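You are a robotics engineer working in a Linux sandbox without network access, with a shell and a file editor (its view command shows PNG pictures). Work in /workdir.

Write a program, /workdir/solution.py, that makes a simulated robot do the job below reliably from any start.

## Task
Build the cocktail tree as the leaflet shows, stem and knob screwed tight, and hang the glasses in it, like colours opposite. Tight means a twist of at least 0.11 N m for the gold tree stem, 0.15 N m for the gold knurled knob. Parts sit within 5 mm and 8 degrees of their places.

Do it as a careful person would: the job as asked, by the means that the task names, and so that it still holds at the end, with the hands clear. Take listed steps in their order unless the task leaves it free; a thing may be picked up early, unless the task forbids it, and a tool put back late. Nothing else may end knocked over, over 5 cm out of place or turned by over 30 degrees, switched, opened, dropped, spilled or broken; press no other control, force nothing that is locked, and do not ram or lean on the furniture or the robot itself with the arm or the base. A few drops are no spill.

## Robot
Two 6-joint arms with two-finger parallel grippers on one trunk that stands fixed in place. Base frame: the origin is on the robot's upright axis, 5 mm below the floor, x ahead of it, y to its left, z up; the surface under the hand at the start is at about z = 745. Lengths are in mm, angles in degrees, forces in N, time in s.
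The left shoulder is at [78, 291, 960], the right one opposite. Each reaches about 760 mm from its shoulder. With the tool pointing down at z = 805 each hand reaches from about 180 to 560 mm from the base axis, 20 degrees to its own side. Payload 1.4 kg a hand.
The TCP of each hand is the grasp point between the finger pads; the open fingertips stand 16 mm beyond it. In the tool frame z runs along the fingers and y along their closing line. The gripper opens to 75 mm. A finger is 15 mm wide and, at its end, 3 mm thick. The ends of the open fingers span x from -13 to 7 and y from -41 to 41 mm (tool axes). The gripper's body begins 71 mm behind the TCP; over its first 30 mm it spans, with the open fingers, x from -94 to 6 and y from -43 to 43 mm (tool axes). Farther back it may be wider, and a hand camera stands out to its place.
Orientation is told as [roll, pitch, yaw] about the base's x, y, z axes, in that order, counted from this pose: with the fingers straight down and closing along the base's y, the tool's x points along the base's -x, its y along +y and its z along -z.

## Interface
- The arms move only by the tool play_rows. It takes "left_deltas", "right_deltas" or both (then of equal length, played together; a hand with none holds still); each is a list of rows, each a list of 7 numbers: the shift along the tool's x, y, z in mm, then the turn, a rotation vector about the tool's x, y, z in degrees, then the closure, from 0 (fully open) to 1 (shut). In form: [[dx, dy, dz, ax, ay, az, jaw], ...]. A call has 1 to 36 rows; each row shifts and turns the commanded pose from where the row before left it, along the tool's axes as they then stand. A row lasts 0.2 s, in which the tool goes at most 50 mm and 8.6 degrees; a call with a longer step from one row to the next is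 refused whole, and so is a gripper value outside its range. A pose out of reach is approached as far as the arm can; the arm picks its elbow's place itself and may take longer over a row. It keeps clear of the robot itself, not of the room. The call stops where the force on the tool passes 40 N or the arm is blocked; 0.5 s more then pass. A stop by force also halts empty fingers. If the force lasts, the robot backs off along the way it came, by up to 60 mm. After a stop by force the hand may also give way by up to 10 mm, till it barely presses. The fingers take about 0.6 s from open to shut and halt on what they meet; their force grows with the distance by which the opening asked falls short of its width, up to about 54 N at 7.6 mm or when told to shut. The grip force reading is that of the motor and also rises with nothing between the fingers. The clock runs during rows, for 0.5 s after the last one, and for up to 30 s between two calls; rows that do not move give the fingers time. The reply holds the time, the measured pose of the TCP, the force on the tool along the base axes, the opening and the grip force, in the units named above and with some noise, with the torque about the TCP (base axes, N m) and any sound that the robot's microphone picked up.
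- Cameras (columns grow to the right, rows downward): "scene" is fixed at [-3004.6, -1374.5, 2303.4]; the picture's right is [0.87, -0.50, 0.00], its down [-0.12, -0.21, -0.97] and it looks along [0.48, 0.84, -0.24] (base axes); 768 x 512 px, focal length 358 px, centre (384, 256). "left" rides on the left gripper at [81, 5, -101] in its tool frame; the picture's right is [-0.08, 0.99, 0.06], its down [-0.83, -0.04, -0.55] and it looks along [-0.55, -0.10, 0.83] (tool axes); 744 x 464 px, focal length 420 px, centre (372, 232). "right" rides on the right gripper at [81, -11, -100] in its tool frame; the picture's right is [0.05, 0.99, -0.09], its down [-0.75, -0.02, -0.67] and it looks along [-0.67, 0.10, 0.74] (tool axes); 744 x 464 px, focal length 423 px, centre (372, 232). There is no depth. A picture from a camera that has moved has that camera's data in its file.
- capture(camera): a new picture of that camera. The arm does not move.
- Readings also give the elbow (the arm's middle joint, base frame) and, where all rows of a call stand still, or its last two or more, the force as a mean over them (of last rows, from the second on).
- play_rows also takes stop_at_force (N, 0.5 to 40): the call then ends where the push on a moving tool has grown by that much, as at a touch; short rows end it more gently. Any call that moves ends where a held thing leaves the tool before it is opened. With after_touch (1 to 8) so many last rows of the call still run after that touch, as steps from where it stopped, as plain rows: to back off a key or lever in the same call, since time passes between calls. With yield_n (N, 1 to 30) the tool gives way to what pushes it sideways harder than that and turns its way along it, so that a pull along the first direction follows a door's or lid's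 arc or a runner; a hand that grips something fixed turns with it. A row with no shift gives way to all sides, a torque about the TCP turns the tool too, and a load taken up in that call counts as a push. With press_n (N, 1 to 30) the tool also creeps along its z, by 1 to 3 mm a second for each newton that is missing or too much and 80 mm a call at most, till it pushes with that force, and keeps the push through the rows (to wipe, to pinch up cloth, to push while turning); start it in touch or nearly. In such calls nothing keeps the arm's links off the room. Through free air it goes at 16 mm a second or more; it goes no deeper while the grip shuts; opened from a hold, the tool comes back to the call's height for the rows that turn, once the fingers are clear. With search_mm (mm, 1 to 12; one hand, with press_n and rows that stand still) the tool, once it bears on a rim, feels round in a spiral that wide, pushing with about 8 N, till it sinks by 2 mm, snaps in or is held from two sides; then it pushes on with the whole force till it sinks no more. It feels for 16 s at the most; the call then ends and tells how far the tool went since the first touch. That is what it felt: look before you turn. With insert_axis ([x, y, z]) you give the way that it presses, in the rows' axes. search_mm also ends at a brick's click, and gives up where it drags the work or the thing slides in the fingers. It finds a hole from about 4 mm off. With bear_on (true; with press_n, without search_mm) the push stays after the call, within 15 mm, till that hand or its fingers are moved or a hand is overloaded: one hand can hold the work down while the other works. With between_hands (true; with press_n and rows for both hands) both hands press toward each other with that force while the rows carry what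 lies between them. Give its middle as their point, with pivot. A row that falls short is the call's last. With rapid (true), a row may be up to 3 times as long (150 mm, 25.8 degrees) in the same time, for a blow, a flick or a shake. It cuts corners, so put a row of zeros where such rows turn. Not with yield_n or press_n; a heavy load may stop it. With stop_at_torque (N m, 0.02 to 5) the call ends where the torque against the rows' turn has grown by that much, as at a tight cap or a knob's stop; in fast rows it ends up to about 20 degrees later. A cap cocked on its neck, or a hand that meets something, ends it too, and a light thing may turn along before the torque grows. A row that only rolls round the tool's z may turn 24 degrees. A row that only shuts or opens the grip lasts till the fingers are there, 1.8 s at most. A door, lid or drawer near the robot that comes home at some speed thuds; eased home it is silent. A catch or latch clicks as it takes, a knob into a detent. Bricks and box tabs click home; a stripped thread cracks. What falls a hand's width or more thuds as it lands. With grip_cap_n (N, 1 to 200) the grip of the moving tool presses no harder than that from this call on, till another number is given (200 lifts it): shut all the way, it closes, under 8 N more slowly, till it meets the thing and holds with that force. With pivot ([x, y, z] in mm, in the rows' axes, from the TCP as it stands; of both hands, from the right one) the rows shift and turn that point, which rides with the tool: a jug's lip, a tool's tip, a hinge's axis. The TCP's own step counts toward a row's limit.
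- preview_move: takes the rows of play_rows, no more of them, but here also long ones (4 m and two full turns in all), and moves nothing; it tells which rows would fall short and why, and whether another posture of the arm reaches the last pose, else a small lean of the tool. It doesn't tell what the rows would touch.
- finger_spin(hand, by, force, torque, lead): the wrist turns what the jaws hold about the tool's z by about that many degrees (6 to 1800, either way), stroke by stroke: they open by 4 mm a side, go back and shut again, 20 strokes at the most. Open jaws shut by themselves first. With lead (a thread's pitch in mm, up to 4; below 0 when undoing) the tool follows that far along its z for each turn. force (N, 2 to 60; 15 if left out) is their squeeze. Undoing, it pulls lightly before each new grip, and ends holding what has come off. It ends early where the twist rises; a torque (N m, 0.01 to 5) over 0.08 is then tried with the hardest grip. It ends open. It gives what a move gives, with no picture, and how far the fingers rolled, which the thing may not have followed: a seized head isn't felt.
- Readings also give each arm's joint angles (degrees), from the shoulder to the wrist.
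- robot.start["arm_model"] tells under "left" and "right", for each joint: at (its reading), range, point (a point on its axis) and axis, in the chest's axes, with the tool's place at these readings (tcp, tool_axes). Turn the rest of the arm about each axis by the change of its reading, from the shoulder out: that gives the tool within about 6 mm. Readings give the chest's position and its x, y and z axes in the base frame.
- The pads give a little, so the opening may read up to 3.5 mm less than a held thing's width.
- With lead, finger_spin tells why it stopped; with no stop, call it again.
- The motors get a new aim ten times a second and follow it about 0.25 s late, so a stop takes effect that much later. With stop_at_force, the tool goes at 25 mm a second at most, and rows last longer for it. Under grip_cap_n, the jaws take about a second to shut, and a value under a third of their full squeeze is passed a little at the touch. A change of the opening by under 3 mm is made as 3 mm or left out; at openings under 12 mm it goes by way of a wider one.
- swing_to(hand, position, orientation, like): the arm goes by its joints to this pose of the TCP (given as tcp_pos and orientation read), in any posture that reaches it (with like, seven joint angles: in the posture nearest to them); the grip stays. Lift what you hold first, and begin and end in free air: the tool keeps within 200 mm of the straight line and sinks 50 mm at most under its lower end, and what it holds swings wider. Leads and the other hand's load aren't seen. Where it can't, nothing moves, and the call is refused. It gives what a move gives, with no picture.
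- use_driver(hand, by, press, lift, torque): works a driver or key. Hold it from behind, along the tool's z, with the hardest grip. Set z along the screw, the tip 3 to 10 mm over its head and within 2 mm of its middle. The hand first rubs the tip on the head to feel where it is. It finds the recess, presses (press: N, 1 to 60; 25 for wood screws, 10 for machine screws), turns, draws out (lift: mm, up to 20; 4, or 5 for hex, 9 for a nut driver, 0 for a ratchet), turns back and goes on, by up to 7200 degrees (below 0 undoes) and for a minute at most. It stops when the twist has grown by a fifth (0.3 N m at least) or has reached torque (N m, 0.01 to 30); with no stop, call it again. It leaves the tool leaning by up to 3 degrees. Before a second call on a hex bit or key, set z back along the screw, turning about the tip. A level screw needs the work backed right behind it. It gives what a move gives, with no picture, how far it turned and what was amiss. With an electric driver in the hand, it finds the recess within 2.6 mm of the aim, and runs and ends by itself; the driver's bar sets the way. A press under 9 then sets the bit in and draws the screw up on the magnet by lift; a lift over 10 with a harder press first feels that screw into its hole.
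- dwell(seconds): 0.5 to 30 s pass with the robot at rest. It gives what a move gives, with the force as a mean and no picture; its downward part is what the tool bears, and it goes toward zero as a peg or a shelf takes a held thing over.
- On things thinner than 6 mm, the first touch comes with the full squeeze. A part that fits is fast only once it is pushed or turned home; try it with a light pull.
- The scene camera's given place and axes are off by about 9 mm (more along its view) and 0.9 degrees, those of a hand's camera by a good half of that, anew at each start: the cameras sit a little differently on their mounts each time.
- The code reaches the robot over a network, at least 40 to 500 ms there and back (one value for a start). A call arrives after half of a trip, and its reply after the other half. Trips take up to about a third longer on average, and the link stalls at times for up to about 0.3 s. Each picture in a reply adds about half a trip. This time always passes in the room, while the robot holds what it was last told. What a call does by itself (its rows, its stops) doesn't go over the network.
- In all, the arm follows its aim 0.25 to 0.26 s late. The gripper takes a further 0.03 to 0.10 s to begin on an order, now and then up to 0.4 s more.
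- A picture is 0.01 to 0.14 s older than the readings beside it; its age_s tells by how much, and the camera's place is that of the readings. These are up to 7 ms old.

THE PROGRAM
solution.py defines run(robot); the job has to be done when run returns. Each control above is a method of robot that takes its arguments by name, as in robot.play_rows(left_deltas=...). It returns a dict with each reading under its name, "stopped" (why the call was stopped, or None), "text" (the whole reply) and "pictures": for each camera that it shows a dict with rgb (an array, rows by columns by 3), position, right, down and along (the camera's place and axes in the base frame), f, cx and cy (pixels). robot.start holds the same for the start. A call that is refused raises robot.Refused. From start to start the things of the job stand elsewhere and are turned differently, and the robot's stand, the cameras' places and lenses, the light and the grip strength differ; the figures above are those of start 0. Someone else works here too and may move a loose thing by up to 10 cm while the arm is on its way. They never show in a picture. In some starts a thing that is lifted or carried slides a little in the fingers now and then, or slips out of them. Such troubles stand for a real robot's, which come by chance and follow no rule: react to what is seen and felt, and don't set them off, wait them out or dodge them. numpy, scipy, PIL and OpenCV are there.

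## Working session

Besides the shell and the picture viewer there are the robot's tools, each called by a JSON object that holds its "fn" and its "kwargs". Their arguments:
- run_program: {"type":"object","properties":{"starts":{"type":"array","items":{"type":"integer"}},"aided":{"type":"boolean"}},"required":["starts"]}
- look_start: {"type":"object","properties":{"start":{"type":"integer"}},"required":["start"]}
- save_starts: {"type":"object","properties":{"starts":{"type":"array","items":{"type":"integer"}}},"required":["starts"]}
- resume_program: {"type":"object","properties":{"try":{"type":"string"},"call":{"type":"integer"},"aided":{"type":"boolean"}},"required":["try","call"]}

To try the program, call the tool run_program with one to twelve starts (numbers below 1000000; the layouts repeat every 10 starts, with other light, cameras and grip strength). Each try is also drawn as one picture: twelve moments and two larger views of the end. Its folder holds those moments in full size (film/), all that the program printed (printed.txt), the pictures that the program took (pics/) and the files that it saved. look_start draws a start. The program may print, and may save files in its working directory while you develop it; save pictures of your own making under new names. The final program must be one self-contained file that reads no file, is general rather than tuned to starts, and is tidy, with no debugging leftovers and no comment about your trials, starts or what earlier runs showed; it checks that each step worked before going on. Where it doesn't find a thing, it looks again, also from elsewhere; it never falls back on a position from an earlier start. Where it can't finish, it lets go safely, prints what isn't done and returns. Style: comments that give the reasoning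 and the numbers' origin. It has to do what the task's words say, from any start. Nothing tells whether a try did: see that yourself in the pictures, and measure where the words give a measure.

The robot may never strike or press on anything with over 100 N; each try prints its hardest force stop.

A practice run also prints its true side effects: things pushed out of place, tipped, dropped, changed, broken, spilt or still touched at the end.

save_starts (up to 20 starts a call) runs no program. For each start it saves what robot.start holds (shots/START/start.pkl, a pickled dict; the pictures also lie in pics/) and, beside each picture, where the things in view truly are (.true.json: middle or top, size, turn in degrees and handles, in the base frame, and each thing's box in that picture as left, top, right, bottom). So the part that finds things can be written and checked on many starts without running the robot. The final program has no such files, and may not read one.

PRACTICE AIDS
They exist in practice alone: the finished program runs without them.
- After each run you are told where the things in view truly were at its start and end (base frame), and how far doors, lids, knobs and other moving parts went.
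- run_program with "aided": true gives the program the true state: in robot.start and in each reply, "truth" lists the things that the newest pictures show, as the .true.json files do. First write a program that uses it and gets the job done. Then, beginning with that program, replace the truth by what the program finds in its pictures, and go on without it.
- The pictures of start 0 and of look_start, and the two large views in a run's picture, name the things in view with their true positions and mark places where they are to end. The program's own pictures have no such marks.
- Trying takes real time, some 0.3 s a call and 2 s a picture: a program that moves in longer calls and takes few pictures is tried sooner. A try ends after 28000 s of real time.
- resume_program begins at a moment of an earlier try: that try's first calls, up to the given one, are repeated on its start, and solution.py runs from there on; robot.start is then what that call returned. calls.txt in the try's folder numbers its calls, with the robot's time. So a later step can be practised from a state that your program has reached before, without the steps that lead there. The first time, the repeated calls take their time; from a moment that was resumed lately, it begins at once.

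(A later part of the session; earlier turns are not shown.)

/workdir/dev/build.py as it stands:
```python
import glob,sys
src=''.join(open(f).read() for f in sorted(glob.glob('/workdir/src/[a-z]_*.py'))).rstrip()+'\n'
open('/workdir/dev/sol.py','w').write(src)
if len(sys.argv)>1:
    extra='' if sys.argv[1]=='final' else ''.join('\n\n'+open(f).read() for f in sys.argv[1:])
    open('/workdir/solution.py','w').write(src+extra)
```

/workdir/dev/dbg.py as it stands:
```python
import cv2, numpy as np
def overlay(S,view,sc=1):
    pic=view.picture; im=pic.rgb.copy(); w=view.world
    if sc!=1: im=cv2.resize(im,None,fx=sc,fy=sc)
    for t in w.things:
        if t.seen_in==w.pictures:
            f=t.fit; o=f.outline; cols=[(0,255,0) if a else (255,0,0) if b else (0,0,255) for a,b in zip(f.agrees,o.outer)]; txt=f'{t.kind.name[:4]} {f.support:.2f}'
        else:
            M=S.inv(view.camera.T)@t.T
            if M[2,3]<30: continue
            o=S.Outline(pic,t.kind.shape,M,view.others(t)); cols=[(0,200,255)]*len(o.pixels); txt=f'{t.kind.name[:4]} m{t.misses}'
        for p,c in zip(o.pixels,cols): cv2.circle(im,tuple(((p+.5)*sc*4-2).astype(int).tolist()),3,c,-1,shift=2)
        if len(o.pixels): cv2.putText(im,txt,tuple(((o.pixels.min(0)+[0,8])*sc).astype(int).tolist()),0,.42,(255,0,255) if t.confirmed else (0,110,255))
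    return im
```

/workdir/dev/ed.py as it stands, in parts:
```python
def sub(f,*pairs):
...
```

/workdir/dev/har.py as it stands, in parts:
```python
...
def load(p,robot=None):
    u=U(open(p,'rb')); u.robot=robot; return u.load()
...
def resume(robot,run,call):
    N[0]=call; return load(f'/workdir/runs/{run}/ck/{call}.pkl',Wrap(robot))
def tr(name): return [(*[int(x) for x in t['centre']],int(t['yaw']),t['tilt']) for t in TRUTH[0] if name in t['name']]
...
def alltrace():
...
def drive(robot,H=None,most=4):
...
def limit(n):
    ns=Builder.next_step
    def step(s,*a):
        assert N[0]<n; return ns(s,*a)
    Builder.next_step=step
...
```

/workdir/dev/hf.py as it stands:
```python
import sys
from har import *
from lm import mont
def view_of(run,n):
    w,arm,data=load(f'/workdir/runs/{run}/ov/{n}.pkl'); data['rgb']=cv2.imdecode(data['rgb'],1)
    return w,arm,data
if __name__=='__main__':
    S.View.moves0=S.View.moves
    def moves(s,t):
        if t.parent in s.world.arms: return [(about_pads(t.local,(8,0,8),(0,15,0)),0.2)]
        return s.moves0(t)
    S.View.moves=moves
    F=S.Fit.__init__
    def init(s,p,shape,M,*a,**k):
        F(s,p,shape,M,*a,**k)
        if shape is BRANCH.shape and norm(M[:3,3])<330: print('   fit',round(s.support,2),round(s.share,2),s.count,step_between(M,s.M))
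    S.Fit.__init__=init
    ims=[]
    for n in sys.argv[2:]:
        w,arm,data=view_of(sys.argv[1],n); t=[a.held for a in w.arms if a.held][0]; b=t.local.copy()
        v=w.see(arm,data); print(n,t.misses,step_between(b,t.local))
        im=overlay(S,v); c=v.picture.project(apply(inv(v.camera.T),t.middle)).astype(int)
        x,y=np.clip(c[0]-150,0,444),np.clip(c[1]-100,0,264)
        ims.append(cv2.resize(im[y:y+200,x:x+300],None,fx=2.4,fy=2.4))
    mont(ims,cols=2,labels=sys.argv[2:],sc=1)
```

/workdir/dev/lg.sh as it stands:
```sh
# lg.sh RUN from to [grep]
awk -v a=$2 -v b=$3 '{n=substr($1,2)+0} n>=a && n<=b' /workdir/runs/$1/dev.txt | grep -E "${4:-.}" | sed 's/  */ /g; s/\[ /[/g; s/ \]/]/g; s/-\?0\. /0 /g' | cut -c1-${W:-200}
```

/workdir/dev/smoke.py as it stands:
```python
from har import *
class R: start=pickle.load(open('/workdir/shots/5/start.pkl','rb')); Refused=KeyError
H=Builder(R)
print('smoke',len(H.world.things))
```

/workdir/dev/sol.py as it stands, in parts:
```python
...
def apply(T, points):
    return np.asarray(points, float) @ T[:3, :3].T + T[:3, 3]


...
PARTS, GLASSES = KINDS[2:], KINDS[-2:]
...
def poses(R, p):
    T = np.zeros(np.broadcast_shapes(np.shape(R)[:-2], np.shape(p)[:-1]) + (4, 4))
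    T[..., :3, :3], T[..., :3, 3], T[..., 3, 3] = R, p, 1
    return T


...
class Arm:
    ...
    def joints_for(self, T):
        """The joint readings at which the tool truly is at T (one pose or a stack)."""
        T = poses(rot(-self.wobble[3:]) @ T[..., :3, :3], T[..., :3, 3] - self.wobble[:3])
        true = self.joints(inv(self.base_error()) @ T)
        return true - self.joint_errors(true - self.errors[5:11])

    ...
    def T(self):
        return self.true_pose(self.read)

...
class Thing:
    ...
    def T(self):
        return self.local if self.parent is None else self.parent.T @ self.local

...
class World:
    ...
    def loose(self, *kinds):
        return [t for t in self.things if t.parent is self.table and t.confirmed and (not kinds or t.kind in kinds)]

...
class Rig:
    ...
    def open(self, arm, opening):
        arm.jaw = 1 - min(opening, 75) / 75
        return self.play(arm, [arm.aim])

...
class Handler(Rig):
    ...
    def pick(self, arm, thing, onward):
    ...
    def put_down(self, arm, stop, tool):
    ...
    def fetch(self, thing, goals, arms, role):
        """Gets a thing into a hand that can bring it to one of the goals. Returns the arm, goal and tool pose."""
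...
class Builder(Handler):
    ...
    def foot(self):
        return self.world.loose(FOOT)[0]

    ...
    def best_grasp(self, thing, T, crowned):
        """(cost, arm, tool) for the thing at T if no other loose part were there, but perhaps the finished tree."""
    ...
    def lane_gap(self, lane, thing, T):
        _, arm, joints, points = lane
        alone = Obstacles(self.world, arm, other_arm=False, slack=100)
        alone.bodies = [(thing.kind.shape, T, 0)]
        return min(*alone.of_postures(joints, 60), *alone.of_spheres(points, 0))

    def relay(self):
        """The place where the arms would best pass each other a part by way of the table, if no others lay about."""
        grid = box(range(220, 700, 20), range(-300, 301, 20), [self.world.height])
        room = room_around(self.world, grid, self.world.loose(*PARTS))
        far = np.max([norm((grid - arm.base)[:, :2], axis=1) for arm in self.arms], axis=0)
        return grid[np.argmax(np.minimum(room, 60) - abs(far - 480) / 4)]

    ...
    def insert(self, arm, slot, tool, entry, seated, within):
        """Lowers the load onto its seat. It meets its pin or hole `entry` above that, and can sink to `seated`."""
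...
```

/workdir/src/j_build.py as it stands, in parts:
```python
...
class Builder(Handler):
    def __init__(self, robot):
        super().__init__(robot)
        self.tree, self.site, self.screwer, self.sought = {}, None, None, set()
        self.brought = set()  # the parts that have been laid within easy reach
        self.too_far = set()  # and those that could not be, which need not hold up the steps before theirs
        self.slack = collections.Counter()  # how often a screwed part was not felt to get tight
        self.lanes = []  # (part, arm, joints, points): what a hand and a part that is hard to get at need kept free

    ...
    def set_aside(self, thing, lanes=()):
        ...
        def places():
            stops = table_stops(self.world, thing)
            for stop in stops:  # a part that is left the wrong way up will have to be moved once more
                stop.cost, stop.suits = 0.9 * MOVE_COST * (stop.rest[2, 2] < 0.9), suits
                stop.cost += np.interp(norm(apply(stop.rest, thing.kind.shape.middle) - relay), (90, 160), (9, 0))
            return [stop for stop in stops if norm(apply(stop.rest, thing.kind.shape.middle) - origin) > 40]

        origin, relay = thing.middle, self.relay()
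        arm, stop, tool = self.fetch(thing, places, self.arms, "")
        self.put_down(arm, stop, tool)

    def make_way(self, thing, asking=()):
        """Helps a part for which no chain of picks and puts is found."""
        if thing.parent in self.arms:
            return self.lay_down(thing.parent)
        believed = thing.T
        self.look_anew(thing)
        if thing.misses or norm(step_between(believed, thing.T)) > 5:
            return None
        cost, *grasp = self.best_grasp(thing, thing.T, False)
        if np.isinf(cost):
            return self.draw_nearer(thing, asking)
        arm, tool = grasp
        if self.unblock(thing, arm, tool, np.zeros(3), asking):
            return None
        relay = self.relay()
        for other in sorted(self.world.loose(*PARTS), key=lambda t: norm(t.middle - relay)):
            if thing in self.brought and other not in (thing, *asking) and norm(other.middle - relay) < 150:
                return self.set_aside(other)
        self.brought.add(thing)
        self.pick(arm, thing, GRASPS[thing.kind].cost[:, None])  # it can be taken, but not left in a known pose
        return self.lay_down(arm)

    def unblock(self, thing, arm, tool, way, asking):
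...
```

```bash
cd /workdir/dev; cat > t3.py <<'E'
from har import *
for f in sys.argv[1:]:
    H=load('/workdir/runs/'+f.replace('.','_start').replace(':','/ck/')+'.pkl'); w=H.world; t=max(w.loose(BRANCH),key=w.remoteness)
    print(f,t.middle,t.T[2,:3],'brought',[(x.kind.name,x.middle) for x in H.brought],'relay',H.relay(),'site',H.site,'foot',H.foot.middle, 'lanes',len(H.lanes))
    for x in w.loose(): print('   ',x.kind.name,x.middle,x.T[2,:3].round(2))
    cost,*g=H.best_grasp(t,t.T,False); print(cost)
    if g:
        arm,tool=g; print(arm.name,tool[:3,3],tool[:3,2],arm.joints_for(tool))
        shifts=np.linspace(0,np.zeros(3),4); joints=arm.joints_for(poses(np.eye(3),shifts)@tool); lane=(t,arm,joints,apply(t.T,t.kind.skin)+shifts[:,None])
        for o in w.loose(*PARTS):
            if o is not t: print('  gap',o.kind.name,round(H.lane_gap(lane,o,o.T),1),[round(H.lane_gap(l,o,o.T),1) for l in H.lanes[-3:]])
        for l in H.lanes[-3:]: print(l[0] is t,l[2][0])
E
python3 t3.py 056.12:319 056.12:338 056.12:359 056.12:380; cat top.py | head -30
```

```text
056.12:319 [ 762.5 -209.8  767.3] [ 0. -0.  1.] brought [('branch', array([ 762.5, -209.8,  767.3]))] relay [ 460.  -240.   745.9] site [ 420.  -515.   745.8] foot [ 432.9 -517.2  767.2] lanes 5
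    foot [ 432.9 -517.2  767.2] [-0. -0.  1.]
    pink glass [ 348.  -834.1  782.9] [ 0. -0.  1.]
    pink glass [ 299.  -612.4  783. ] [ 0. -0.  1.]
    hub [ 458.6 -749.7  758.6] [ 0. -0.  1.]
    stem [ 278.1 -739.7  763.9] [-1.  0. -0.]
    knob [ 237.  -679.   757.4] [-1. -0.  0.]
    branch rest [ 766.7 -209.9  758.1] [ 0. -0.  1.]
    branch [661.5 -99.8 751.2] [-0.2 -0.   1. ]
    branch [ 559.3 -379.1  750.7] [-0.2 -0.   1. ]
    purple glass [ 360.9 -319.6  783.7] [-0. -0.  1.]
    purple glass [ 379.  -740.9  783.1] [-0. -0.  1.]
    branch [ 762.5 -209.8  767.3] [ 0. -0.  1.]
    branch [ 640.6 -398.6  750.5] [-0.2  0.   1. ]
4.616405380805126
right [ 728.1 -199.1  785. ] [ 0.7  0.3 -0.6] [  8.3  70.   52.5   6.2  80.5 -28.3]
  gap pink glass 30.0 [np.float64(30.0), np.float64(30.0), np.float64(30.0)]
  gap pink glass 30.0 [np.float64(30.0), np.float64(30.0), np.float64(30.0)]
  gap hub 30.0 [np.float64(30.0), np.float64(30.0), np.float64(30.0)]
  gap stem 30.0 [np.float64(30.0), np.float64(30.0), np.float64(30.0)]
  gap knob 30.0 [np.float64(30.0), np.float64(30.0), np.float64(30.0)]
  gap branch 29.2 [np.float64(25.3), np.float64(26.2), np.float64(27.1)]
  gap branch 30.0 [np.float64(30.0), np.float64(30.0), np.float64(30.0)]
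  gap purple glass 30.0 [np.float64(30.0), np.float64(30.0), np.float64(30.0)]
  gap purple glass 30.0 [np.float64(30.0), np.float64(30.0), np.float64(30.0)]
  gap branch 30.0 [np.float64(30.0), np.float64(30.0), np.float64(30.0)]
True [  9.   70.1  52.4   5.5  83.7 -24.1]
True [  8.5  70.4  51.7   6.5  80.6 -28.2]
True [  8.5  70.2  52.    6.3  80.6 -28.2]
056.12:338 [ 764.  -212.8  767.2] [ 0. -0.  1.] brought [('branch', array([ 764. , -212.8,  767.2]))] relay [ 520.  -180.   745.8] site [ 420.  -515.   745.9] foot [ 432.8 -517.1  767. ] lanes 6
    foot [ 432.8 -517.1  767. ] [ 0. -0.  1.]
    pink glass [ 347.9 -833.9  782.8] [ 0. -0.  1.]
    pink glass [ 299.  -612.2  782.8] [ 0. -0.  1.]
    hub [ 458.5 -749.5  758.5] [ 0. -0.  1.]
    stem [ 278.  -739.5  763.8] [-1.  0. -0.]
    knob [ 237.  -678.8  757.3] [-1.  0.  0.]
    branch rest [ 768.1 -213.4  758. ] [ 0. -0.  1.]
    branch [660.3 -99.7 751.8] [-0.2 -0.   1. ]
    branch [ 559.5 -379.1  750.7] [-0.2 -0.   1. ]
    purple glass [ 560.1 -221.5  782.9] [0. 0. 1.]
    purple glass [ 378.9 -740.7  782.9] [-0. -0.  1.]
    branch [ 764.  -212.8  767.2] [ 0. -0.  1.]
    branch [ 640.8 -398.5  750.5] [-0.2  0.   1. ]
4.630728523173406
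right [ 729.5 -202.6  784.9] [ 0.7  0.3 -0.6] [  7.9  70.4  51.5   7.   79.3 -29.4]
  gap pink glass 30.0 [np.float64(30.0), np.float64(30.0), np.float64(30.0)]
  gap pink glass 30.0 [np.float64(30.0), np.float64(30.0), np.float64(30.0)]
  gap hub 30.0 [np.float64(30.0), np.float64(30.0), np.float64(30.0)]
  gap stem 30.0 [np.float64(30.0), np.float64(30.0), np.float64(30.0)]
  gap knob 30.0 [np.float64(30.0), np.float64(30.0), np.float64(30.0)]
  gap branch 30.0 [np.float64(26.0), np.float64(26.9), np.float64(28.9)]
  gap branch 30.0 [np.float64(30.0), np.float64(30.0), np.float64(30.0)]
  gap purple glass -5.7 [np.float64(-8.6), np.float64(-8.4), np.float64(-7.9)]
  gap purple glass 30.0 [np.float64(30.0), np.float64(30.0), np.float64(30.0)]
  gap branch 30.0 [np.float64(30.0), np.float64(30.0), np.float64(30.0)]
True [  8.5  70.4  51.7   6.5  80.6 -28.2]
True [  8.5  70.2  52.    6.3  80.6 -28.2]
True [  8.3  70.2  52.1   6.4  80.5 -28.4]
056.12:359 [ 763.3 -211.1  767.2] [ 0. -0.  1.] brought [('branch', array([ 763.3, -211.1,  767.2]))] relay [ 520.  -180.   745.8] site [ 420.  -515.   745.8] foot [ 432.9 -517.2  767. ] lanes 7
    foot [ 432.9 -517.2  767. ] [ 0. -0.  1.]
    pink glass [ 348.1 -834.   782.8] [ 0. -0.  1.]
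    pink glass [ 299.1 -612.3  782.9] [ 0. -0.  1.]
    hub [ 458.6 -749.6  758.5] [ 0. -0.  1.]
    stem [ 278.1 -739.5  763.8] [-1.  0. -0.]
    knob [ 237.1 -678.9  757.3] [-1.  0.  0.]
    branch rest [ 767.9 -211.2  758. ] [ 0. -0.  1.]
    branch [ 660.6 -100.2  751.8] [-0.2 -0.   1. ]
    branch [ 559.7 -379.3  750.7] [-0.2 -0.   1. ]
    purple glass [ 458.7 -279.4  782.9] [0. 0. 1.]
    purple glass [ 379.  -740.8  783. ] [-0. -0.  1.]
    branch [ 763.3 -211.1  767.2] [ 0. -0.  1.]
    branch [ 640.7 -398.5  750.5] [-0.2  0.   1. ]
4.622974950430908
right [ 728.9 -200.6  784.9] [ 0.7  0.3 -0.6] [  8.   70.2  51.9   6.7  80.  -28.6]
  gap pink glass 30.0 [np.float64(30.0), np.float64(30.0), np.float64(30.0)]
  gap pink glass 30.0 [np.float64(30.0), np.float64(30.0), np.float64(30.0)]
  gap hub 30.0 [np.float64(30.0), np.float64(30.0), np.float64(30.0)]
  gap stem 30.0 [np.float64(30.0), np.float64(30.0), np.float64(30.0)]
  gap knob 30.0 [np.float64(30.0), np.float64(30.0), np.float64(30.0)]
  gap branch 30.0 [np.float64(26.6), np.float64(28.5), np.float64(28.2)]
  gap branch 30.0 [np.float64(30.0), np.float64(30.0), np.float64(30.0)]
  gap purple glass 30.0 [np.float64(30.0), np.float64(30.0), np.float64(30.0)]
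  gap purple glass 30.0 [np.float64(30.0), np.float64(30.0), np.float64(30.0)]
  gap branch 30.0 [np.float64(30.0), np.float64(30.0), np.float64(30.0)]
True [  8.5  70.2  52.    6.3  80.6 -28.2]
True [  8.3  70.2  52.1   6.4  80.5 -28.4]
True [  8.2  70.4  51.8   6.5  80.  -28.5]
056.12:380 [ 763.  -210.5  767.2] [ 0. -0.  1.] brought [('branch', array([ 763. , -210.5,  767.2]))] relay [ 520.  -180.   745.7] site [ 420.  -515.   745.8] foot [ 432.9 -517.2  766.9] lanes 8
    foot [ 432.9 -517.2  766.9] [ 0. -0.  1.]
    pink glass [ 348.  -833.9  782.7] [ 0. -0.  1.]
    pink glass [ 299.1 -612.2  782.7] [ 0. -0.  1.]
    hub [ 458.6 -749.5  758.4] [ 0. -0.  1.]
    stem [ 278.1 -739.5  763.7] [-1.  0. -0.]
    knob [ 237.1 -678.8  757.2] [-1.  0.  0.]
    branch rest [ 767.5 -210.7  757.9] [ 0. -0.  1.]
    branch [660.8 -99.7 751.4] [-0.2 -0.   1. ]
    branch [ 559.8 -379.5  750.6] [-0.2 -0.   1. ]
    purple glass [ 559.5 -221.2  782.8] [0. 0. 1.]
    purple glass [ 379.  -740.7  782.9] [-0. -0.  1.]
    branch [ 763.  -210.5  767.2] [ 0. -0.  1.]
    branch [ 640.9 -398.5  750.4] [-0.2  0.   1. ]
4.617121208165499
right [ 728.5 -200.1  784.9] [ 0.7  0.3 -0.6] [  8.1  70.1  52.2   6.4  80.  -28.7]
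  gap pink glass 30.0 [np.float64(30.0), np.float64(30.0), np.float64(30.0)]
  gap pink glass 30.0 [np.float64(30.0), np.float64(30.0), np.float64(30.0)]
  gap hub 30.0 [np.float64(30.0), np.float64(30.0), np.float64(30.0)]
  gap stem 30.0 [np.float64(30.0), np.float64(30.0), np.float64(30.0)]
  gap knob 30.0 [np.float64(30.0), np.float64(30.0), np.float64(30.0)]
  gap branch 29.6 [np.float64(28.9), np.float64(28.6), np.float64(27.7)]
  gap branch 30.0 [np.float64(30.0), np.float64(30.0), np.float64(30.0)]
  gap purple glass -6.8 [np.float64(-7.4), np.float64(-6.5), np.float64(-7.6)]
  gap purple glass 30.0 [np.float64(30.0), np.float64(30.0), np.float64(30.0)]
  gap branch 30.0 [np.float64(30.0), np.float64(30.0), np.float64(30.0)]
True [  8.3  70.2  52.1   6.4  80.5 -28.4]
True [  8.2  70.4  51.8   6.5  80.  -28.5]
True [  8.3  70.   52.3   6.3  80.1 -28.6]
from har import *
def top(H,sc=.5):
    w=H.world; im=np.full((int(950*sc),int(1600*sc),3),60,np.uint8)
    px=lambda p:np.c_[(800-np.atleast_2d(p)[:,1])*sc,(950-np.atleast_2d(p)[:,0])*sc].astype(np.int32)
    g=box(MAP_X,MAP_Y,[0]); cv2.fillConvexPoly(im,cv2.convexHull(px(g[w.table_margin(g)>0])),(235,235,235))
    col={GOLD:(200,160,0),WALNUT:(90,50,20),MARBLE:(60,100,70),BEECH:(220,180,140),PINK:(255,120,170),PURPLE:(130,60,200)}
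    for t in sorted(w.things,key=lambda t:t.middle[2]):
        for c,k in zip(t.kind.shape.corners,t.kind.shape.colours): cv2.fillConvexPoly(im,cv2.convexHull(px(apply(t.T,c))),col[k])
    for a in H.arms:
        for sh,T in a.bodies():
            for c in sh.corners: cv2.polylines(im,[cv2.convexHull(px(apply(T,c)))],True,(0,0,0))
        cv2.circle(im,tuple(px(a.base)[0].tolist()),int(690*sc),(255,0,0))
    if H.site is not None: cv2.circle(im,tuple(px(H.site)[0].tolist()),int(130*sc),(0,0,255))
    return im
def why(o,q):
    p=Posture(o.arm,(q+o.arm.joint_errors(q))[None]); return f'q{q} all{o.of_postures(q[None])} links{o.of_links(p)} hand{o.of_hand(p.tool,hand_spheres(45))}'
if __name__=='__main__':
    from lm import mont
    mont([top(load(f)) for f in sys.argv[1:]],cols=2,labels=[f[-12:] for f in sys.argv[1:]])
```

```bash
cd /workdir/dev; W=190 bash lg.sh 056_start12 209 320 '>>|##' | head -60; echo; W=170 bash lg.sh 056_start12 640 720 '>>|##' | head -40
```

```text
[209 349] >> set_aside branch[848.7 -162.7 767.1]
[209 349] >> fetch branch[848.7 -162.7 767.1] 
[209 349] >> make_way branch[848.7 -162.7 767.1]
[209 349] >> look_anew branch[848.7 -162.7 767.1]
[211 354] >> push right branch[848.7 -162.7 767.1]
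[221 376] >> set_aside branch[817.4 -174.9 767.4]
[221 376] >> fetch branch[817.4 -174.9 767.4] 
[221 376] >> make_way branch[817.4 -174.9 767.4]
[221 376] >> look_anew branch[817.4 -174.9 767.4]
[223 381] >> push right branch[817.7 -174.5 767.5]
[233 406] >> set_aside branch[787. -189.2 767.5]
[233 406] >> fetch branch[787. -189.2 767.5] 
[233 406] >> make_way branch[787. -189.2 767.5]
[233 406] >> look_anew branch[787. -189.2 767.5]
[235 411] >> pick right branch[787. -189.6 767.5] 
[237 414] ## TROUBLE the branch cannot be taken as planned ['pick:1945', 'approach:1924']
[238 417] >> set_aside branch[829. -179.5 759.1]
[238 417] >> fetch branch[829. -179.5 759.1] 
[238 417] >> make_way branch[829. -179.5 759.1]
[238 417] >> look_anew branch[829. -179.5 759.1]
[240 421] >> set_aside branch[797.3 -197.4 761.3]
[240 421] >> fetch branch[797.3 -197.4 761.3] 
[240 421] >> make_way branch[797.3 -197.4 761.3]
[240 421] >> look_anew branch[797.3 -197.4 761.3]
[242 424] >> set_aside branch[793.8 -188.4 762.7]
[242 424] >> fetch branch[793.8 -188.4 762.7] 
[242 424] >> make_way branch[793.8 -188.4 762.7]
[242 424] >> look_anew branch[793.8 -188.4 762.7]
[244 427] >> push right branch[790.4 -191.9 764.8]
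[257 454] >> set_aside branch[764.5 -204.2 766.2]
[257 454] >> fetch branch[764.5 -204.2 766.2] 
[257 454] >> make_way branch[764.5 -204.2 766.2]
[257 454] >> look_anew branch[764.5 -204.2 766.2]
[259 460] >> set_aside branch[480.2 -225.4 751.2]
[259 460] >> fetch branch[480.2 -225.4 751.2] 
[259 460] >> pick right branch[480.2 -225.4 751.2] 
[270 473] >> put_down right stop[584.9 -423.2 766.5][-0.1 0.2 1.] 
[277 484] >> set_aside branch[765.1 -209.3 766.5]
[277 484] >> fetch branch[765.1 -209.3 766.5] 
[277 484] >> make_way branch[765.1 -209.3 766.5]
[277 484] >> look_anew branch[765.1 -209.3 766.5]
[279 490] >> set_aside branch[442.9 -348.1 750.9]
[279 490] >> fetch branch[442.9 -348.1 750.9] 
[279 490] >> pick right branch[442.9 -348.1 750.9] 
[288 504] >> put_down right stop[643.2 -324.9 766.4][-0.2 0.1 1.] 
[297 521] >> set_aside branch[763.1 -208.8 767.]
[297 521] >> fetch branch[763.1 -208.8 767.] 
[297 521] >> make_way branch[763.1 -208.8 767.]
[297 521] >> look_anew branch[763.1 -208.8 767.]
[299 526] >> set_aside branch[600.9 -299.4 751.1] 
[299 526] >> fetch branch[600.9 -299.4 751.1] 
[299 526] >> pick right branch[600.9 -299.4 751.1] 
[310 539] >> put_down right stop[703.2 -75.1 766.4][-0.2 -0.1 1.] 
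[319 554] >> set_aside branch[762.5 -209.8 767.3]
[319 554] >> fetch branch[762.5 -209.8 767.3] 
[319 554] >> make_way branch[762.5 -209.8 767.3]
[319 554] >> look_anew branch[762.5 -209.8 767.3]

[641 1071] >> put_down right stop[460 -280 746.][0 0 1.] 
[648 1079] >> set_aside branch[763.3 -210.1 767.5]
[648 1079] >> fetch branch[763.3 -210.1 767.5] 
[648 1079] >> make_way branch[763.3 -210.1 767.5]
[648 1079] >> look_anew branch[763.3 -210.1 767.5]
[650 1085] >> set_aside branch[661.1 -99.4 751.4]
[650 1085] >> fetch branch[661.1 -99.4 751.4] 
[650 1085] >> pick right branch[661.1 -99.4 751.4] 
[661 1098] >> put_down right stop[643.2 -324.9 766.6][-0.2 0.1 1.] 
[669 1111] >> set_aside branch[763.3 -210.1 767.5]
[669 1111] >> fetch branch[763.3 -210.1 767.5] 
[669 1111] >> make_way branch[763.3 -210.1 767.5]
[669 1111] >> look_anew branch[763.3 -210.1 767.5]
[671 1115] >> set_aside branch[600.6 -300.1 751.3] 
[671 1115] >> fetch branch[600.6 -300.1 751.3] 
[671 1115] >> pick right branch[600.6 -300.1 751.3] 
[681 1128] >> put_down right stop[703.2 -75.1 766.5][-0.2 -0.1 1.] 
[690 1141] >> set_aside branch[763.2 -210.1 767.5]
[690 1141] >> fetch branch[763.2 -210.1 767.5] 
[690 1141] >> make_way branch[763.2 -210.1 767.5]
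[690 1141] >> look_anew branch[763.2 -210.1 767.5]
[692 1144] >> set_aside branch[659.6 -101.9 751.8]
[692 1144] >> fetch branch[659.6 -101.9 751.8] 
[692 1144] >> pick right branch[659.6 -101.9 751.8] 
[699 1153] >> put_down right stop[643.2 -324.9 766.5][-0.2 0.1 1.] 
[706 1164] >> set_aside branch[763.2 -210.2 767.5]
[706 1164] >> fetch branch[763.2 -210.2 767.5] 
[706 1164] >> make_way branch[763.2 -210.2 767.5]
[706 1164] >> look_anew branch[763.2 -210.2 767.5]
[708 1168] >> set_aside branch[599.9 -299.6 751.2] 
[708 1168] >> fetch branch[599.9 -299.6 751.2] 
[708 1168] >> pick right branch[599.9 -299.6 751.2] 
[719 1182] >> put_down right stop[703.2 -75.1 766.4][-0.2 -0.1 1.] 
```

```bash
cd /workdir/dev; cat ed.py; cat > e1.py <<'E'
from ed import sub
sub('j_build','''        self.brought.add(thing)
        self.pick(arm, thing, GRASPS[thing.kind].cost[:, None])  # it can be taken, but not left in a known pose
''','''        self.pick(arm, thing, GRASPS[thing.kind].cost[:, None])  # it can be taken, but not left in a known pose
        self.brought.add(thing)
''','''            return [stop for stop in stops if norm(apply(stop.rest, thing.kind.shape.middle) - origin) > 40]

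        origin, relay = thing.middle, self.relay()
        arm, stop, tool = self.fetch(thing, places, self.arms, "")
        self.put_down(arm, stop, tool)
''','''            return [stop for stop in stops
                    if norm(apply(stop.rest, thing.kind.shape.middle) - shunned, axis=1).min() > 40]

        shunned, relay = [*self.vacated[thing][-3:], thing.middle], self.relay()  # it is not to go to and fro
        arm, stop, tool = self.fetch(thing, places, self.arms, "")
        self.vacated[thing] = shunned
        self.put_down(arm, stop, tool)
''','''        self.too_far = set()''','''        self.vacated = collections.defaultdict(list)  # for each part, the places where it has been in the way
        self.too_far = set()''')
E
python3 e1.py; sed -n 20,32p ../src/j_build.py; cat devsol.py
```

```text
def sub(f,*pairs):
    p=f'/workdir/src/{f}' if not f.startswith('/') else f
    import glob
    p=glob.glob(p+'*')[0]; s=open(p).read()
    for a,b in zip(pairs[::2],pairs[1::2]):
        if isinstance(a,tuple):
            i=s.index(a[0]); j=s.index(a[1],i) if a[1] else len(s); s=s[:i]+b+s[j:]
        else:
            assert s.count(a)==1,(s.count(a),a); s=s.replace(a,b)
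    open(p,'w').write(s)

class Builder(Handler):
    def __init__(self, robot):
        super().__init__(robot)
        self.tree, self.site, self.screwer, self.sought = {}, None, None, set()
        self.brought = set()  # the parts that have been laid within easy reach
        self.vacated = collections.defaultdict(list)  # for each part, the places where it has been in the way
        self.too_far = set()  # and those that could not be, which need not hold up the steps before theirs
        self.slack = collections.Counter()  # how often a screwed part was not felt to get tight
        self.lanes = []  # (part, arm, joints, points): what a hand and a part that is hard to get at need kept free

    @property
    def foot(self):
import sys; sys.path.insert(0,'/workdir/dev')
from har import *
alltrace()
def run(robot):
    limit(1500); drive(robot,most=7)
```

```bash
cd /workdir/dev; cat > e1.py <<'E'
from ed import sub
sub('j_build','''        self.vacated = collections.defaultdict(list)  # for each part, the places where it has been in the way
        self.too_far = set()  # and those that could not be, which need not hold up the steps before theirs
''','''        self.too_far = set()  # and those that could not be, which need not hold up the steps before theirs
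        self.vacated = collections.defaultdict(list)  # for each part, the places where it has been in the way
''')
E
python3 e1.py; python3 build.py; W=150 bash lg.sh 056_start172 0 900 '>> push|>> rake|## TR' | head -40; ls ../runs/056_start172/ck | sort -n | tr '\n' ' '; cat t2.py
```

```text
[233 383] >> push left branch[758.4 710.9 751.2]
[249 428] >> push left branch[757.1 706.1 751.1]
[305 529] >> push left branch[585.9 944.8 767.3]
[320 556] >> rake_in left branch[585. 943.4 767.5]
[330 571] >> push left branch[584.5 943.6 767.5]
[354 613] >> push left branch[577.6 935.1 767.5]
[368 639] >> push left branch[575.7 935.4 767.6]
[404 701] >> push left branch[578. 936. 767.5]
[417 726] >> push left branch[579.4 934.6 767.7]
[431 753] >> push left branch[578. 935.4 767.8]
[446 780] >> push left branch[578.4 936.3 767.7]
[458 806] >> push left branch[578.4 935.5 767.8]
[470 831] >> rake_in left branch[579.4 934.8 767.9]
[481 847] >> push left branch[579.3 934.8 768.]
[508 895] >> rake_in left branch[578.3 935.6 768.]
[516 906] >> push left branch[577.8 932.7 767.9]
[537 942] >> rake_in left branch[572.5 929.3 767.8]
[545 953] >> push left branch[569.2 924.8 767.8]
[566 990] >> rake_in left branch[569.6 926.7 767.8]
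[574 1001] >> push left branch[562.2 920.3 767.8]
[598 1038] >> rake_in left branch[568.1 925. 767.8]
[607 1050] >> push left branch[568.1 925. 767.7]
[619 1070] >> push left branch[553.9 918. 767.7]
[641 1104] >> push left branch[553.5 913. 767.4]
[654 1131] >> push left branch[540.3 911.9 768.1]
[669 1158] >> push left branch[531. 908.9 768.6]
[683 1185] ## TROUBLE the branch is out of reach ['draw_nearer:2268']
0.pkl 104.pkl 123.pkl 142.pkl 165.pkl 181.pkl 197.pkl 214.pkl 231.pkl 247.pkl 264.pkl 284.pkl 303.pkl 318.pkl 344.pkl 352.pkl 366.pkl 380.pkl 402.pkl 415.pkl 429.pkl 444.pkl 456.pkl 468.pkl 496.pkl 506.pkl 528.pkl 535.pkl 557.pkl 564.pkl 588.pkl 596.pkl 631.pkl 639.pkl 652.pkl 667.pkl 681.pkl 684.pkl 850.pkl 895.pkl 1078.pkl 1100.pkl 1129.pkl 1176.pkl 1181.pkl 1184.pkl 1187.pkl 1190.pkl 1193.pkl 1196.pkl import re
from har import *
from hf import view_of
run=sys.argv[1]; prev=None; pic=None
for l in open(f'/workdir/runs/{run}/dev.txt'):
    m=re.search(r'PIC (\d+)',l)
    if m: pic=int(m[1])
    m=re.match(r'\[(\d+) \d+\] [lr] (\d+) \[(.*?)\] ([\d.]+)\s+-> \[(.*?)\] \[(.*?)\]',l)
    if not m: continue
    f=lambda s:np.array(s.split(),float)
    T=pose(Rotation.from_euler('xyz',f(m[6]),degrees=True).as_matrix()@DOWN,f(m[5]))
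    if m[2]=='20' and norm(f(m[3])[3:])<.01:
        w,arm,_=view_of(run,pic); t=max(w.loose(BRANCH),key=w.remoteness); ring=apply(t.T,RING_MIDDLE)
        tip=apply(arm.held.local,RING_MIDDLE) if arm.held else 16*Z
        a,b=(apply(arm.true_pose(x),tip) for x in (prev,T))
        o=Obstacles(w,arm,[t],other_arm=False); g=o.of_hand(arm.true_pose(prev)[None],hand_spheres(2))
        R=frame(Z,b-a); print(m[1],'tip-ring',(a-ring)@R,(b-ring)@R,'ringtop',round(ring[2]-w.height,1),'gap',g,'roll',arm.joints(prev)[5].round(),'lean',angle_between(prev[:3,2],-Z).round())
    prev=T
```

```bash
cd /workdir/dev; echo "Builder.vacated=collections.defaultdict(list)" >> har.py; python3 t1.py 056.172:303 056.172:402 056.172:639 056.172:667; cat > e1.py <<'E'
from ed import sub
sub('h_plan','''        else:  # on a flat top the fingertips hold by friction
''','''        elif not props:  # on a flat top the fingertips hold by friction
''')
E
python3 e1.py; python3 build.py; python3 t1.py 056.172:303 056.172:402 056.172:639 056.172:667; cat ../src/c_parts.py
```

```text
056.172:303 [562.3 925.6 784.2] 802.0
   3.4 [-25.7 -30.6   0. ] [38.   0.  -0.8] [-51.5  91.7  37.6 -26.8 102.   89.1] 78.0
   2.1 [-13.7 -37.6   0. ] [ 0.4  1.9 15.2] [-51.8  75.3  45.8  -3.4  89.   89. ] 63.0
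056.172:402 [556.1 914.9 784.4] 790.0
   4.1 [-34.6 -20.    0. ] [56.  -0.  -0.9] [-53.1  82.3  58.2 -37.6  73.  -91.3] 78.0
   4.1 [-34.6 -20.    0. ] [ 0.8 -1.2 14.9] [-50.4  70.3  59.7 -15.4  88.6 -90.5] 66.0
056.172:639 [542.  885.1 784.3] 758.0
   2.3 [-23.  -19.3   0. ] [ 0.   0.  -3.3] [-50.6  86.9  32.5  -1.7  75.2 -90.7] 64.0
   4.4 [-26. -15.   0.] [ 0.5 -1.4 14.6] [-50.   62.6  72.1 -17.1  88.7 -90.4] 63.0
056.172:667 [526.8 877.8 784.9] 743.0
   2.0 [-15. -26.   0.] [-2.  -0.  -6.2] [-51.2  83.4  35.1   5.  102.6  89.7] 58.0
   4.3 [-26. -15.   0.] [ 0.8 -1.2 14.2] [-50.5  60.2  81.6 -27.3  88.8 -90.2] 66.0
056.172:303 [562.3 925.6 784.2] 802.0
   none
   2.1 [-13.7 -37.6   0. ] [ 0.4  1.9 15.2] [-51.8  75.3  45.8  -3.4  89.   89. ] 63.0
056.172:402 [556.1 914.9 784.4] 790.0
   none
   4.1 [-34.6 -20.    0. ] [ 0.8 -1.2 14.9] [-50.4  70.3  59.7 -15.4  88.6 -90.5] 66.0
056.172:639 [542.  885.1 784.3] 758.0
   2.3 [-23.  -19.3   0. ] [ 0.   0.  -3.3] [-50.6  86.9  32.5  -1.7  75.2 -90.7] 64.0
   4.4 [-26. -15.   0.] [ 0.5 -1.4 14.6] [-50.   62.6  72.1 -17.1  88.7 -90.4] 63.0
056.172:667 [526.8 877.8 784.9] 743.0
   2.0 [-15. -26.   0.] [-2.  -0.  -6.2] [-51.2  83.4  35.1   5.  102.6  89.7] 58.0
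   4.3 [-26. -15.   0.] [ 0.8 -1.2 14.2] [-50.5  60.2  81.6 -27.3  88.8 -90.2] 66.0
# ======================================================================================================
# The parts. Their measures come from outlines fitted to close pictures taken from several sides.
# Each part's origin is the middle of the face that it sits on in the finished tree, with z up.
# ======================================================================================================

BOSS_TOP, FOOT_STUD_TOP = 28.0, 41.0
COLLAR_TOP, STEM_LENGTH = 121.0, 156.0
HUB_HEIGHT, SOCKET_RADIUS = 26.0, 17.5
PEG_LENGTH, RING_MIDDLE = 20.0, np.array([82.5, 0.0, 14.0])
BOSS = [(21.8, 24), (21.8, BOSS_TOP)]  # (radius, z) of the gold disc on the foot
GLASS_SINKS = 27.0  # the glass's shoulder meets the ring this far above its base


class Kind:
    """A sort of thing: its shape, how many there are, and the (rotation, height) in which it rests on a plane."""

    def __init__(self, name, shape, count, rests, period=360):
        self.name, self.shape, self.count, self.rests, self.period = name, shape, count, rests, period
        self.colour = shape.colours[0]
        self.cell = 2.0 if shape.radius < 35 else 2.5 if shape.radius < 85 else 6.0
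        low, high = shape.points.min(0), shape.points.max(0)
        grid = box(*[np.arange(a + self.cell / 2, b, self.cell) for a, b in zip(low, high)])
        depth = -shape.distance(grid)
        self.bulk = grid[(depth > 0) & (depth < 1.6 * self.cell)]  # enough points to draw its silhouette
        both = np.vstack([shape.points, self.bulk[:0 if self.cell > 3 else None]])
        self.skin = both[np.unique(both // 11, axis=0, return_index=True)[1]]  # and to keep it clear of others


def make_kinds():
    upright, lying = (np.eye(3), 0.0), rot(90 * Y)
    foot = Shape(2.5, True).add_turned([(90, 0), (90, 22.5), (88.6, 24)], MARBLE)
    foot.add_turned(BOSS, GOLD)
    foot.add_piece(np.vstack([circle(8) * 4 + Z * z for z in (BOSS_TOP, FOOT_STUD_TOP)]), GOLD)
    stem = Shape(2.0, True).add_turned([(20, 0), (20, 3.6), (11.1, 15.8), (11.1, 109), (18, 117), (18, COLLAR_TOP),
                                        (5, COLLAR_TOP), (5, 144.2), (2.8, 144.2), (2.8, STEM_LENGTH)], GOLD)
    knob = Shape(1.2, True).add_turned([(10.7, 0), (10.7, 3.7), (7.8, 8.1), (7.8, 14), (11.1, 18.1), (11.1, 36.1),
                                        (6.5, 43), (1.7, 45)], GOLD)
    hub = Shape(2.0).add_solid(box((-28, 28), (-28, 28), (0, HUB_HEIGHT)), WALNUT)
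    for z, up in ((HUB_HEIGHT, 1), (0, -1)):
        hub.add_hole(circle(16)[::up] * 5.7 + Z * z, Z * up, WALNUT)
        for out in circle(4):
            hub.add_hole(circle(4, 0.5)[::up] * 5.4 * 2 ** 0.5 + out * SOCKET_RADIUS + Z * z, Z * up, WALNUT)
    branch = Shape(2.0).add_turned([(26.6, 6), (26.6, 14)], GOLD, bore=21.4, at=RING_MIDDLE * X)
    branch.add_solid(box((-5, 58), (-5.5, 5.5), (0, 14)), GOLD)
    branch.add_solid(box((-5, 5), (-4.7, 4.7), (0.5 - PEG_LENGTH, 1)), GOLD)
    rest = Shape(5.0).add_solid(box((-125, 125), (-37, 37), (0, 24)), BEECH)
    # A branch rests on peg and ring (tilted by 14), level in the rest, on either side, on its back, or leaning.
    branch_rests = [(rot(14 * Y), 20.6), (np.eye(3), 23.0), (rot(180 * X), 14.0)]
    for side in (-1, 1):
        branch_rests += [(rot(-14.5 * Y) @ rot(90 * side * X), 6.6), (rot(-10 * Y) @ rot(40 * side * X), 17.0)]
    kinds = [Kind("foot", foot, 1, [upright]), Kind("branch rest", rest, 1, [upright], 180),
             Kind("hub", hub, 1, [upright, (lying, 28.0)], 90),
             Kind("stem", stem, 1, [upright, (rot(91 * Y), 20.0)]), Kind("branch", branch, 4, branch_rests),
             Kind("knob", knob, 1, [upright, (lying, 11.1)])]
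    for name, colour in (("pink glass", PINK), ("purple glass", PURPLE)):
        glass = Shape(2.5, True).add_turned([(16.3, 0), (20.3, 25.5), (28, 30), (28, 74)], colour)
        glass.add_hole(circle(48) * 25.8 + Z * 74, Z, colour)
        kinds.append(Kind(name, glass, 2, [upright, (lying, 28.0), (rot(69 * Y), 15.2)]))  # on base edge and shoulder
    return kinds


KINDS = FOOT, REST, HUB, STEM, BRANCH, KNOB, PINK_GLASS, PURPLE_GLASS = make_kinds()
PARTS, GLASSES = KINDS[2:], KINDS[-2:]

# A finger is a blade: (z, x of its back edge, thickness of its front edge) in the tool frame, from pictures.
FINGER = [(16, -6, 2.2), (0, -19.9, 5.1), (-12.3, -28.5, 7.2), (-28, -43, 13.7), (-40, -61, 18.7), (-56, -100, 24)]
FINGER_FRONT = 6.2


@functools.lru_cache(maxsize=64)
def hand_shape(opening):
    hand = Shape(1.5)
    for side in (-1, 1):
        cuts = [np.array([[FINGER_FRONT, 0, z], [FINGER_FRONT, thick, z], [back, min(thick, 3), z], [back, 0, z]])
                for z, back, thick in FINGER]
        cuts = [(cut + Y * (opening / 2 + 0.4)) * [1, side, 1] for cut in cuts]
        for a, b in zip(cuts, cuts[1:]):
            hand.add_piece(np.vstack([a, b]), BLACK)
            if b[0, 2] >= -40:
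                hand.add_line(a[1], b[1], X, side * unit(np.cross(b[1] - a[1], a[2] - a[1])), BLACK)
            if b[0, 2] >= -28:
                hand.add_line(a[3], b[3], -side * Y, unit(np.cross(Y, b[3] - a[3])), BLACK)
        hand.add_line(cuts[0][0], cuts[0][3], -side * Y, Z, BLACK)
    half = max(43.0, opening / 2 + 24)
    return hand.add_piece(box((-100, 7), (-half, half), (-88, -55)), BLACK)
```

```bash
cd /workdir/dev; python3 smoke.py; cat > /workdir/solution.py <<'E'
import sys; sys.path.insert(0,'/workdir/dev')
from har import *
alltrace()
def run(robot):
    H=resume(robot,'056_start12',257); H.brought.clear(); limit(N[0]+900); drive(robot,H,most=7)
E
nproc; free -g | head -2; df -h /workdir | tail -1
```

```text
smoke 3
2
               total        used        free      shared  buff/cache   available
Mem:               3           0           3           0           0           3
/dev/vda        252G   19G   63G  23% /
```

{"fn": "resume_program", "kwargs": {"try": "056_start12", "call": 257, "aided": true}}

```text
start 12: the program ran to its end; ended at 1478 s after 608 calls; force stops 0; side effects: none; picture: runs/057_start12/film.png
truly, at the start (base frame, mm): marble tree foot middle [590.0, -507.0, 767.0], turned -148.0 degrees; walnut hub middle [453.0, -747.0, 759.0], turned -86.0 degrees; gold tree branch middle [842.0, -163.0, 767.0], turned 174.0 degrees; purple cordial glass middle [500.0, -670.0, 783.0], turned -30.0 degrees; gold tree branch middle [475.0, -224.0, 751.0], turned -144.0 degrees; pink cordial glass middle [344.0, -829.0, 783.0], turned -40.0 degrees; gold tree branch middle [438.0, -346.0, 751.0], turned -56.0 degrees; purple cordial glass middle [362.0, -637.0, 783.0], turned -18.0 degrees; gold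 tree branch middle [797.0, -448.0, 751.0], turned 9.0 degrees; pink cordial glass middle [295.0, -609.0, 783.0], turned 152.0 degrees; gold tree stem middle [270.0, -478.0, 765.0], turned 2.0 degrees; gold knurled knob middle [417.0, -485.0, 758.0], turned 29.0 degrees
truly, at the end (base frame, mm): marble tree foot middle [428.0, -514.0, 767.0], turned -144.0 degrees; walnut hub middle [428.0, -514.0, 909.0], turned 13.0 degrees; gold tree branch middle [412.0, -446.0, 918.0], turned 103.0 degrees; purple cordial glass middle [331.0, -537.0, 943.0], turned -153.0 degrees; gold tree branch middle [444.0, -582.0, 918.0], turned -77.0 degrees; pink cordial glass middle [406.0, -416.0, 943.0], turned 94.0 degrees; gold tree branch middle [496.0, -498.0, 918.0], turned 13.0 degrees; purple cordial glass middle [527.0, -492.0, 943.0], turned 39.0 degrees; gold tree branch middle [361.0, -530.0, 918.0], turned -167.0 degrees; pink cordial glass middle [451.0, -611.0, 943.0], turned 135.0 degrees; gold tree stem middle [428.0, -514.0, 854.0], turned -116.0 degrees; gold knurled knob middle [428.0, -514.0, 945.0], turned 12.0 degrees
The tree is built and the glasses hang in it.
[865] END 11 pics 162 cpu 51
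```

```bash
cd /workdir/dev; cat > t4.py <<'E'
import json,glob,numpy as np
for s in (12,22,32,42,52,102,112,122,132,142,152,162,172,2):
    th={}
    for f in glob.glob(f'/workdir/shots/{s}/pics/*.true.json'):
        d=json.load(open(f)); d=d if isinstance(d,list) else d.get('things',d)
        for t in d: th[(t['name'],tuple(np.round(t['centre'])))]=t
    o=[]
    for (n,c),t in th.items():
        r=min(np.hypot(c[0]-78,c[1]-y) for y in (291,-291)); o.append((int(r),n.split()[-1],int(c[2])))
    print(s,sorted(o)[::-1][:6])
E
python3 t4.py; grep -l rake_in ../runs/0[3-5]*/dev.txt | tr '\n' ' '
```

```text
12 [(774, 'branch', 767), (735, 'branch', 751), (600, 'glass', 783), (590, 'hub', 759), (567, 'glass', 783), (555, 'foot', 767)]
22 [(512, 'branch', 737), (473, 'foot', 753), (466, 'hub', 745), (452, 'glass', 769), (344, 'branch', 753), (323, 'glass', 769)]
32 [(512, 'branch', 736), (473, 'foot', 751), (466, 'hub', 744), (465, 'glass', 768), (452, 'glass', 768), (344, 'branch', 752)]
42 [(931, 'branch', 764), (899, 'branch', 748), (684, 'foot', 763), (596, 'branch', 748), (583, 'glass', 780), (583, 'branch', 748)]
52 [(512, 'branch', 739), (473, 'foot', 755), (466, 'hub', 747), (465, 'glass', 771), (452, 'glass', 771), (344, 'branch', 755)]
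102 [(931, 'branch', 763), (899, 'branch', 747), (684, 'foot', 763), (596, 'branch', 747), (583, 'glass', 779), (583, 'branch', 747)]
112 [(512, 'branch', 746), (473, 'foot', 761), (466, 'hub', 754), (465, 'glass', 778), (452, 'glass', 778), (344, 'branch', 762)]
122 [(512, 'branch', 741), (473, 'foot', 757), (466, 'hub', 749), (465, 'glass', 773), (452, 'glass', 773), (344, 'branch', 757)]
132 [(512, 'branch', 735), (473, 'foot', 751), (466, 'hub', 743), (465, 'glass', 767), (452, 'glass', 767), (344, 'branch', 751)]
142 [(512, 'branch', 736), (473, 'foot', 752), (466, 'hub', 744), (465, 'glass', 768), (452, 'glass', 768), (344, 'branch', 752)]
152 [(914, 'glass', 780), (815, 'hub', 756), (739, 'glass', 780), (729, 'glass', 780), (690, 'glass', 780), (577, 'knob', 755)]
162 [(774, 'branch', 766), (735, 'branch', 750), (600, 'glass', 782), (590, 'hub', 758), (567, 'glass', 782), (555, 'foot', 766)]
172 [(794, 'branch', 754), (651, 'glass', 786), (647, 'hub', 762), (626, 'glass', 786), (615, 'foot', 769), (503, 'glass', 786)]
2 [(512, 'branch', 739), (473, 'foot', 755), (466, 'hub', 747), (465, 'glass', 771), (452, 'glass', 771), (344, 'branch', 755)]
../runs/031_start38/dev.txt ../runs/032_start38/dev.txt ../runs/034_start12/dev.txt ../runs/034_start17/dev.txt ../runs/034_start18/dev.txt ../runs/034_start28/dev.txt ../runs/034_start48/dev.txt ../runs/034_start58/dev.txt ../runs/036_start108/dev.txt ../runs/036_start12/dev.txt ../runs/037_start108/dev.txt ../runs/037_start28/dev.txt ../runs/037_start48/dev.txt ../runs/039_start48/dev.txt ../runs/045_start115/dev.txt ../runs/046_start162/dev.txt ../runs/046_start172/dev.txt ../runs/048_start172/dev.txt ../runs/050_start172/dev.txt ../runs/051_start138/dev.txt ../runs/055_start172/dev.txt ../runs/056_start168/dev.txt ../runs/056_start172/dev.txt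 
```

```bash
cd /workdir/dev; for f in ../src/*.py; do diff src_052/$(basename $f) $f; done; python3 build.py final; python3 smoke.py; rm -rf src_058; cp -r ../src src_058; awk 'length>120' ../solution.py | wc -l; head -40 ../solution.py; python3 -m pyflakes ../solution.py 2>&1 | head
```

```text
58c58
<         kinds.append(Kind(name, glass, 2, [upright, (lying, 28.0)]))
---
>         kinds.append(Kind(name, glass, 2, [upright, (lying, 28.0), (rot(69 * Y), 15.2)]))  # on base edge and shoulder
50c50,51
<         # Glossy walnut and marble can look plain dark grey, and glare cannot be told from an overexposed table.
---
>         # Glossy walnut and marble can look plain dark grey, gold that mirrors a dark room looks brown, and glare
>         # cannot be told from an overexposed table.
52c53,55
<         dark = plain * ramp(-self.bright / float(np.percentile(self.bright[::6, ::6], 90)), -0.5, 0.2)
---
>         shade = 1 - self.bright / float(np.percentile(self.bright[::6, ::6], 90))
>         grey = plain * ramp(shade, 0.5, 0.2)
>         brown = ramp(shade, 0.4, 0.2) * ramp(20 - abs(hue - 67), 0, 8) * ramp(self.chroma, 0.38, 0.15)
54c57
<         for colour, alike in ((WALNUT, dark), (MARBLE, dark), (GOLD, ramp(dimmest, 244, 12))):
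---
>         for colour, alike in ((WALNUT, grey), (MARBLE, grey), (GOLD, np.maximum(brown, ramp(dimmest, 244, 12)))):
65a66
>         self.elusive = []  # kinds, once for each time that they have just been searched for in vain
458,459c459,462
<             stack = []
<             for R, height in kind.rests:
---
>             # A part that is not found in any of these may lean on something, and so lie any way at all.
>             odd = Rotation.random(80, self.world.pictures).as_matrix() if kind in self.world.elusive else []
>             stack, unsure = [], kind is BRANCH or kind in self.world.elusive
>             for R, height in kind.rests + [(R, -(kind.shape.points @ R[2]).min()) for R in odd]:
468c471
<             for index in np.argsort(-scores)[:8 if kind is BRANCH else 3]:
---
>             for index in np.argsort(-scores)[:8 if unsure else 3]:
473c476
<                 tilt = 12 if kind is BRANCH else 4
---
>                 tilt = 12 if unsure else 4
321d320
<     middle = np.array([*body[:, :2].mean(0), world.height])
324c323,324
<     # A part that lies across the rest would topple off if pushed sideways, and may take the rest along a little.
---
>     # A branch that lies across the rest would topple off if pushed sideways. It is drawn by its ring, and its peg
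>     # may take the rest along a little.
325a326
>     middle = np.r_[(apply(thing.T, RING_MIDDLE) if props and thing.kind is BRANCH else body.mean(0))[:2], world.height]
363,364c364,366
<         else:  # on a flat top the fingertips hold by friction
<             holds[(rests.min(-1) > 12) & (ndimage.morphological_gradient(rests, (1, 9, 5))[..., 0] < 1.5)] = 2.6
---
>         elif not props:  # on a flat top the fingertips hold by friction
>             flat = ndimage.morphological_gradient(rests, (1, 9, 5))[..., 0] < 1.5
>             holds[flat & (rests.min(-1) > top.min() + 9)] = 2.6
77c77
<         checked = []
---
>         checked, aside = [], rot(137 * len(world.elusive) * Z) @ X * 80 * bool(world.elusive)
87c87
<             self.inspect(np.array([*place, world.height]), distances=(360, 300, 440))
---
>             self.inspect(aside + [*place, world.height], distances=(360, 300, 440))
275c275
<         if thing.misses:
---
>         if thing.seen_in != self.world.pictures:
26a27
>         self.vacated = collections.defaultdict(list)  # for each part, the places where it has been in the way
112c113,114
<             return [stop for stop in stops if norm(apply(stop.rest, thing.kind.shape.middle) - origin) > 40]
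---
>             return [stop for stop in stops
>                     if norm(apply(stop.rest, thing.kind.shape.middle) - shunned, axis=1).min() > 40]
114c116
<         origin, relay = thing.middle, self.relay()
---
>         shunned, relay = [*self.vacated[thing][-3:], thing.middle], self.relay()  # it is not to go to and fro
115a118
>         self.vacated[thing] = shunned
136d138
<         self.brought.add(thing)
137a140
>         self.brought.add(thing)
518c521
<         self.lost_at, self.sought = None, {REST, *world.lacking()}
---
>         self.sought, world.elusive = {REST, *world.lacking()}, [] if at_hand() else world.elusive + kinds
smoke 3
0
"""Builds the cocktail tree and hangs the glasses in it.

Lengths are in mm and angles in degrees unless a name says otherwise. Poses are 4 x 4 matrices.
"""
import collections
import copy
import functools
import itertools

import cv2
import numpy as np
from scipy import ndimage
from scipy.sparse.csgraph import dijkstra
from scipy.spatial import ConvexHull, cKDTree
from scipy.spatial.transform import Rotation

# ======================================================================================================
# Geometry
# ======================================================================================================

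X, Y, Z = np.eye(3)
DEG = np.pi / 180
norm = np.linalg.norm


def unit(v):
    v = np.asarray(v, float)
    return v / (norm(v, axis=-1, keepdims=True) + 1e-12)


def rot(vector):
    """Rotation matrix of a rotation vector."""
    return cv2.Rodrigues(np.asarray(vector, float) * DEG)[0]


def rotvec(R):
    return Rotation.from_matrix(R[:3, :3]).as_rotvec() / DEG


def angle_between(a, b):
python3.13: No module named pyflakes
```

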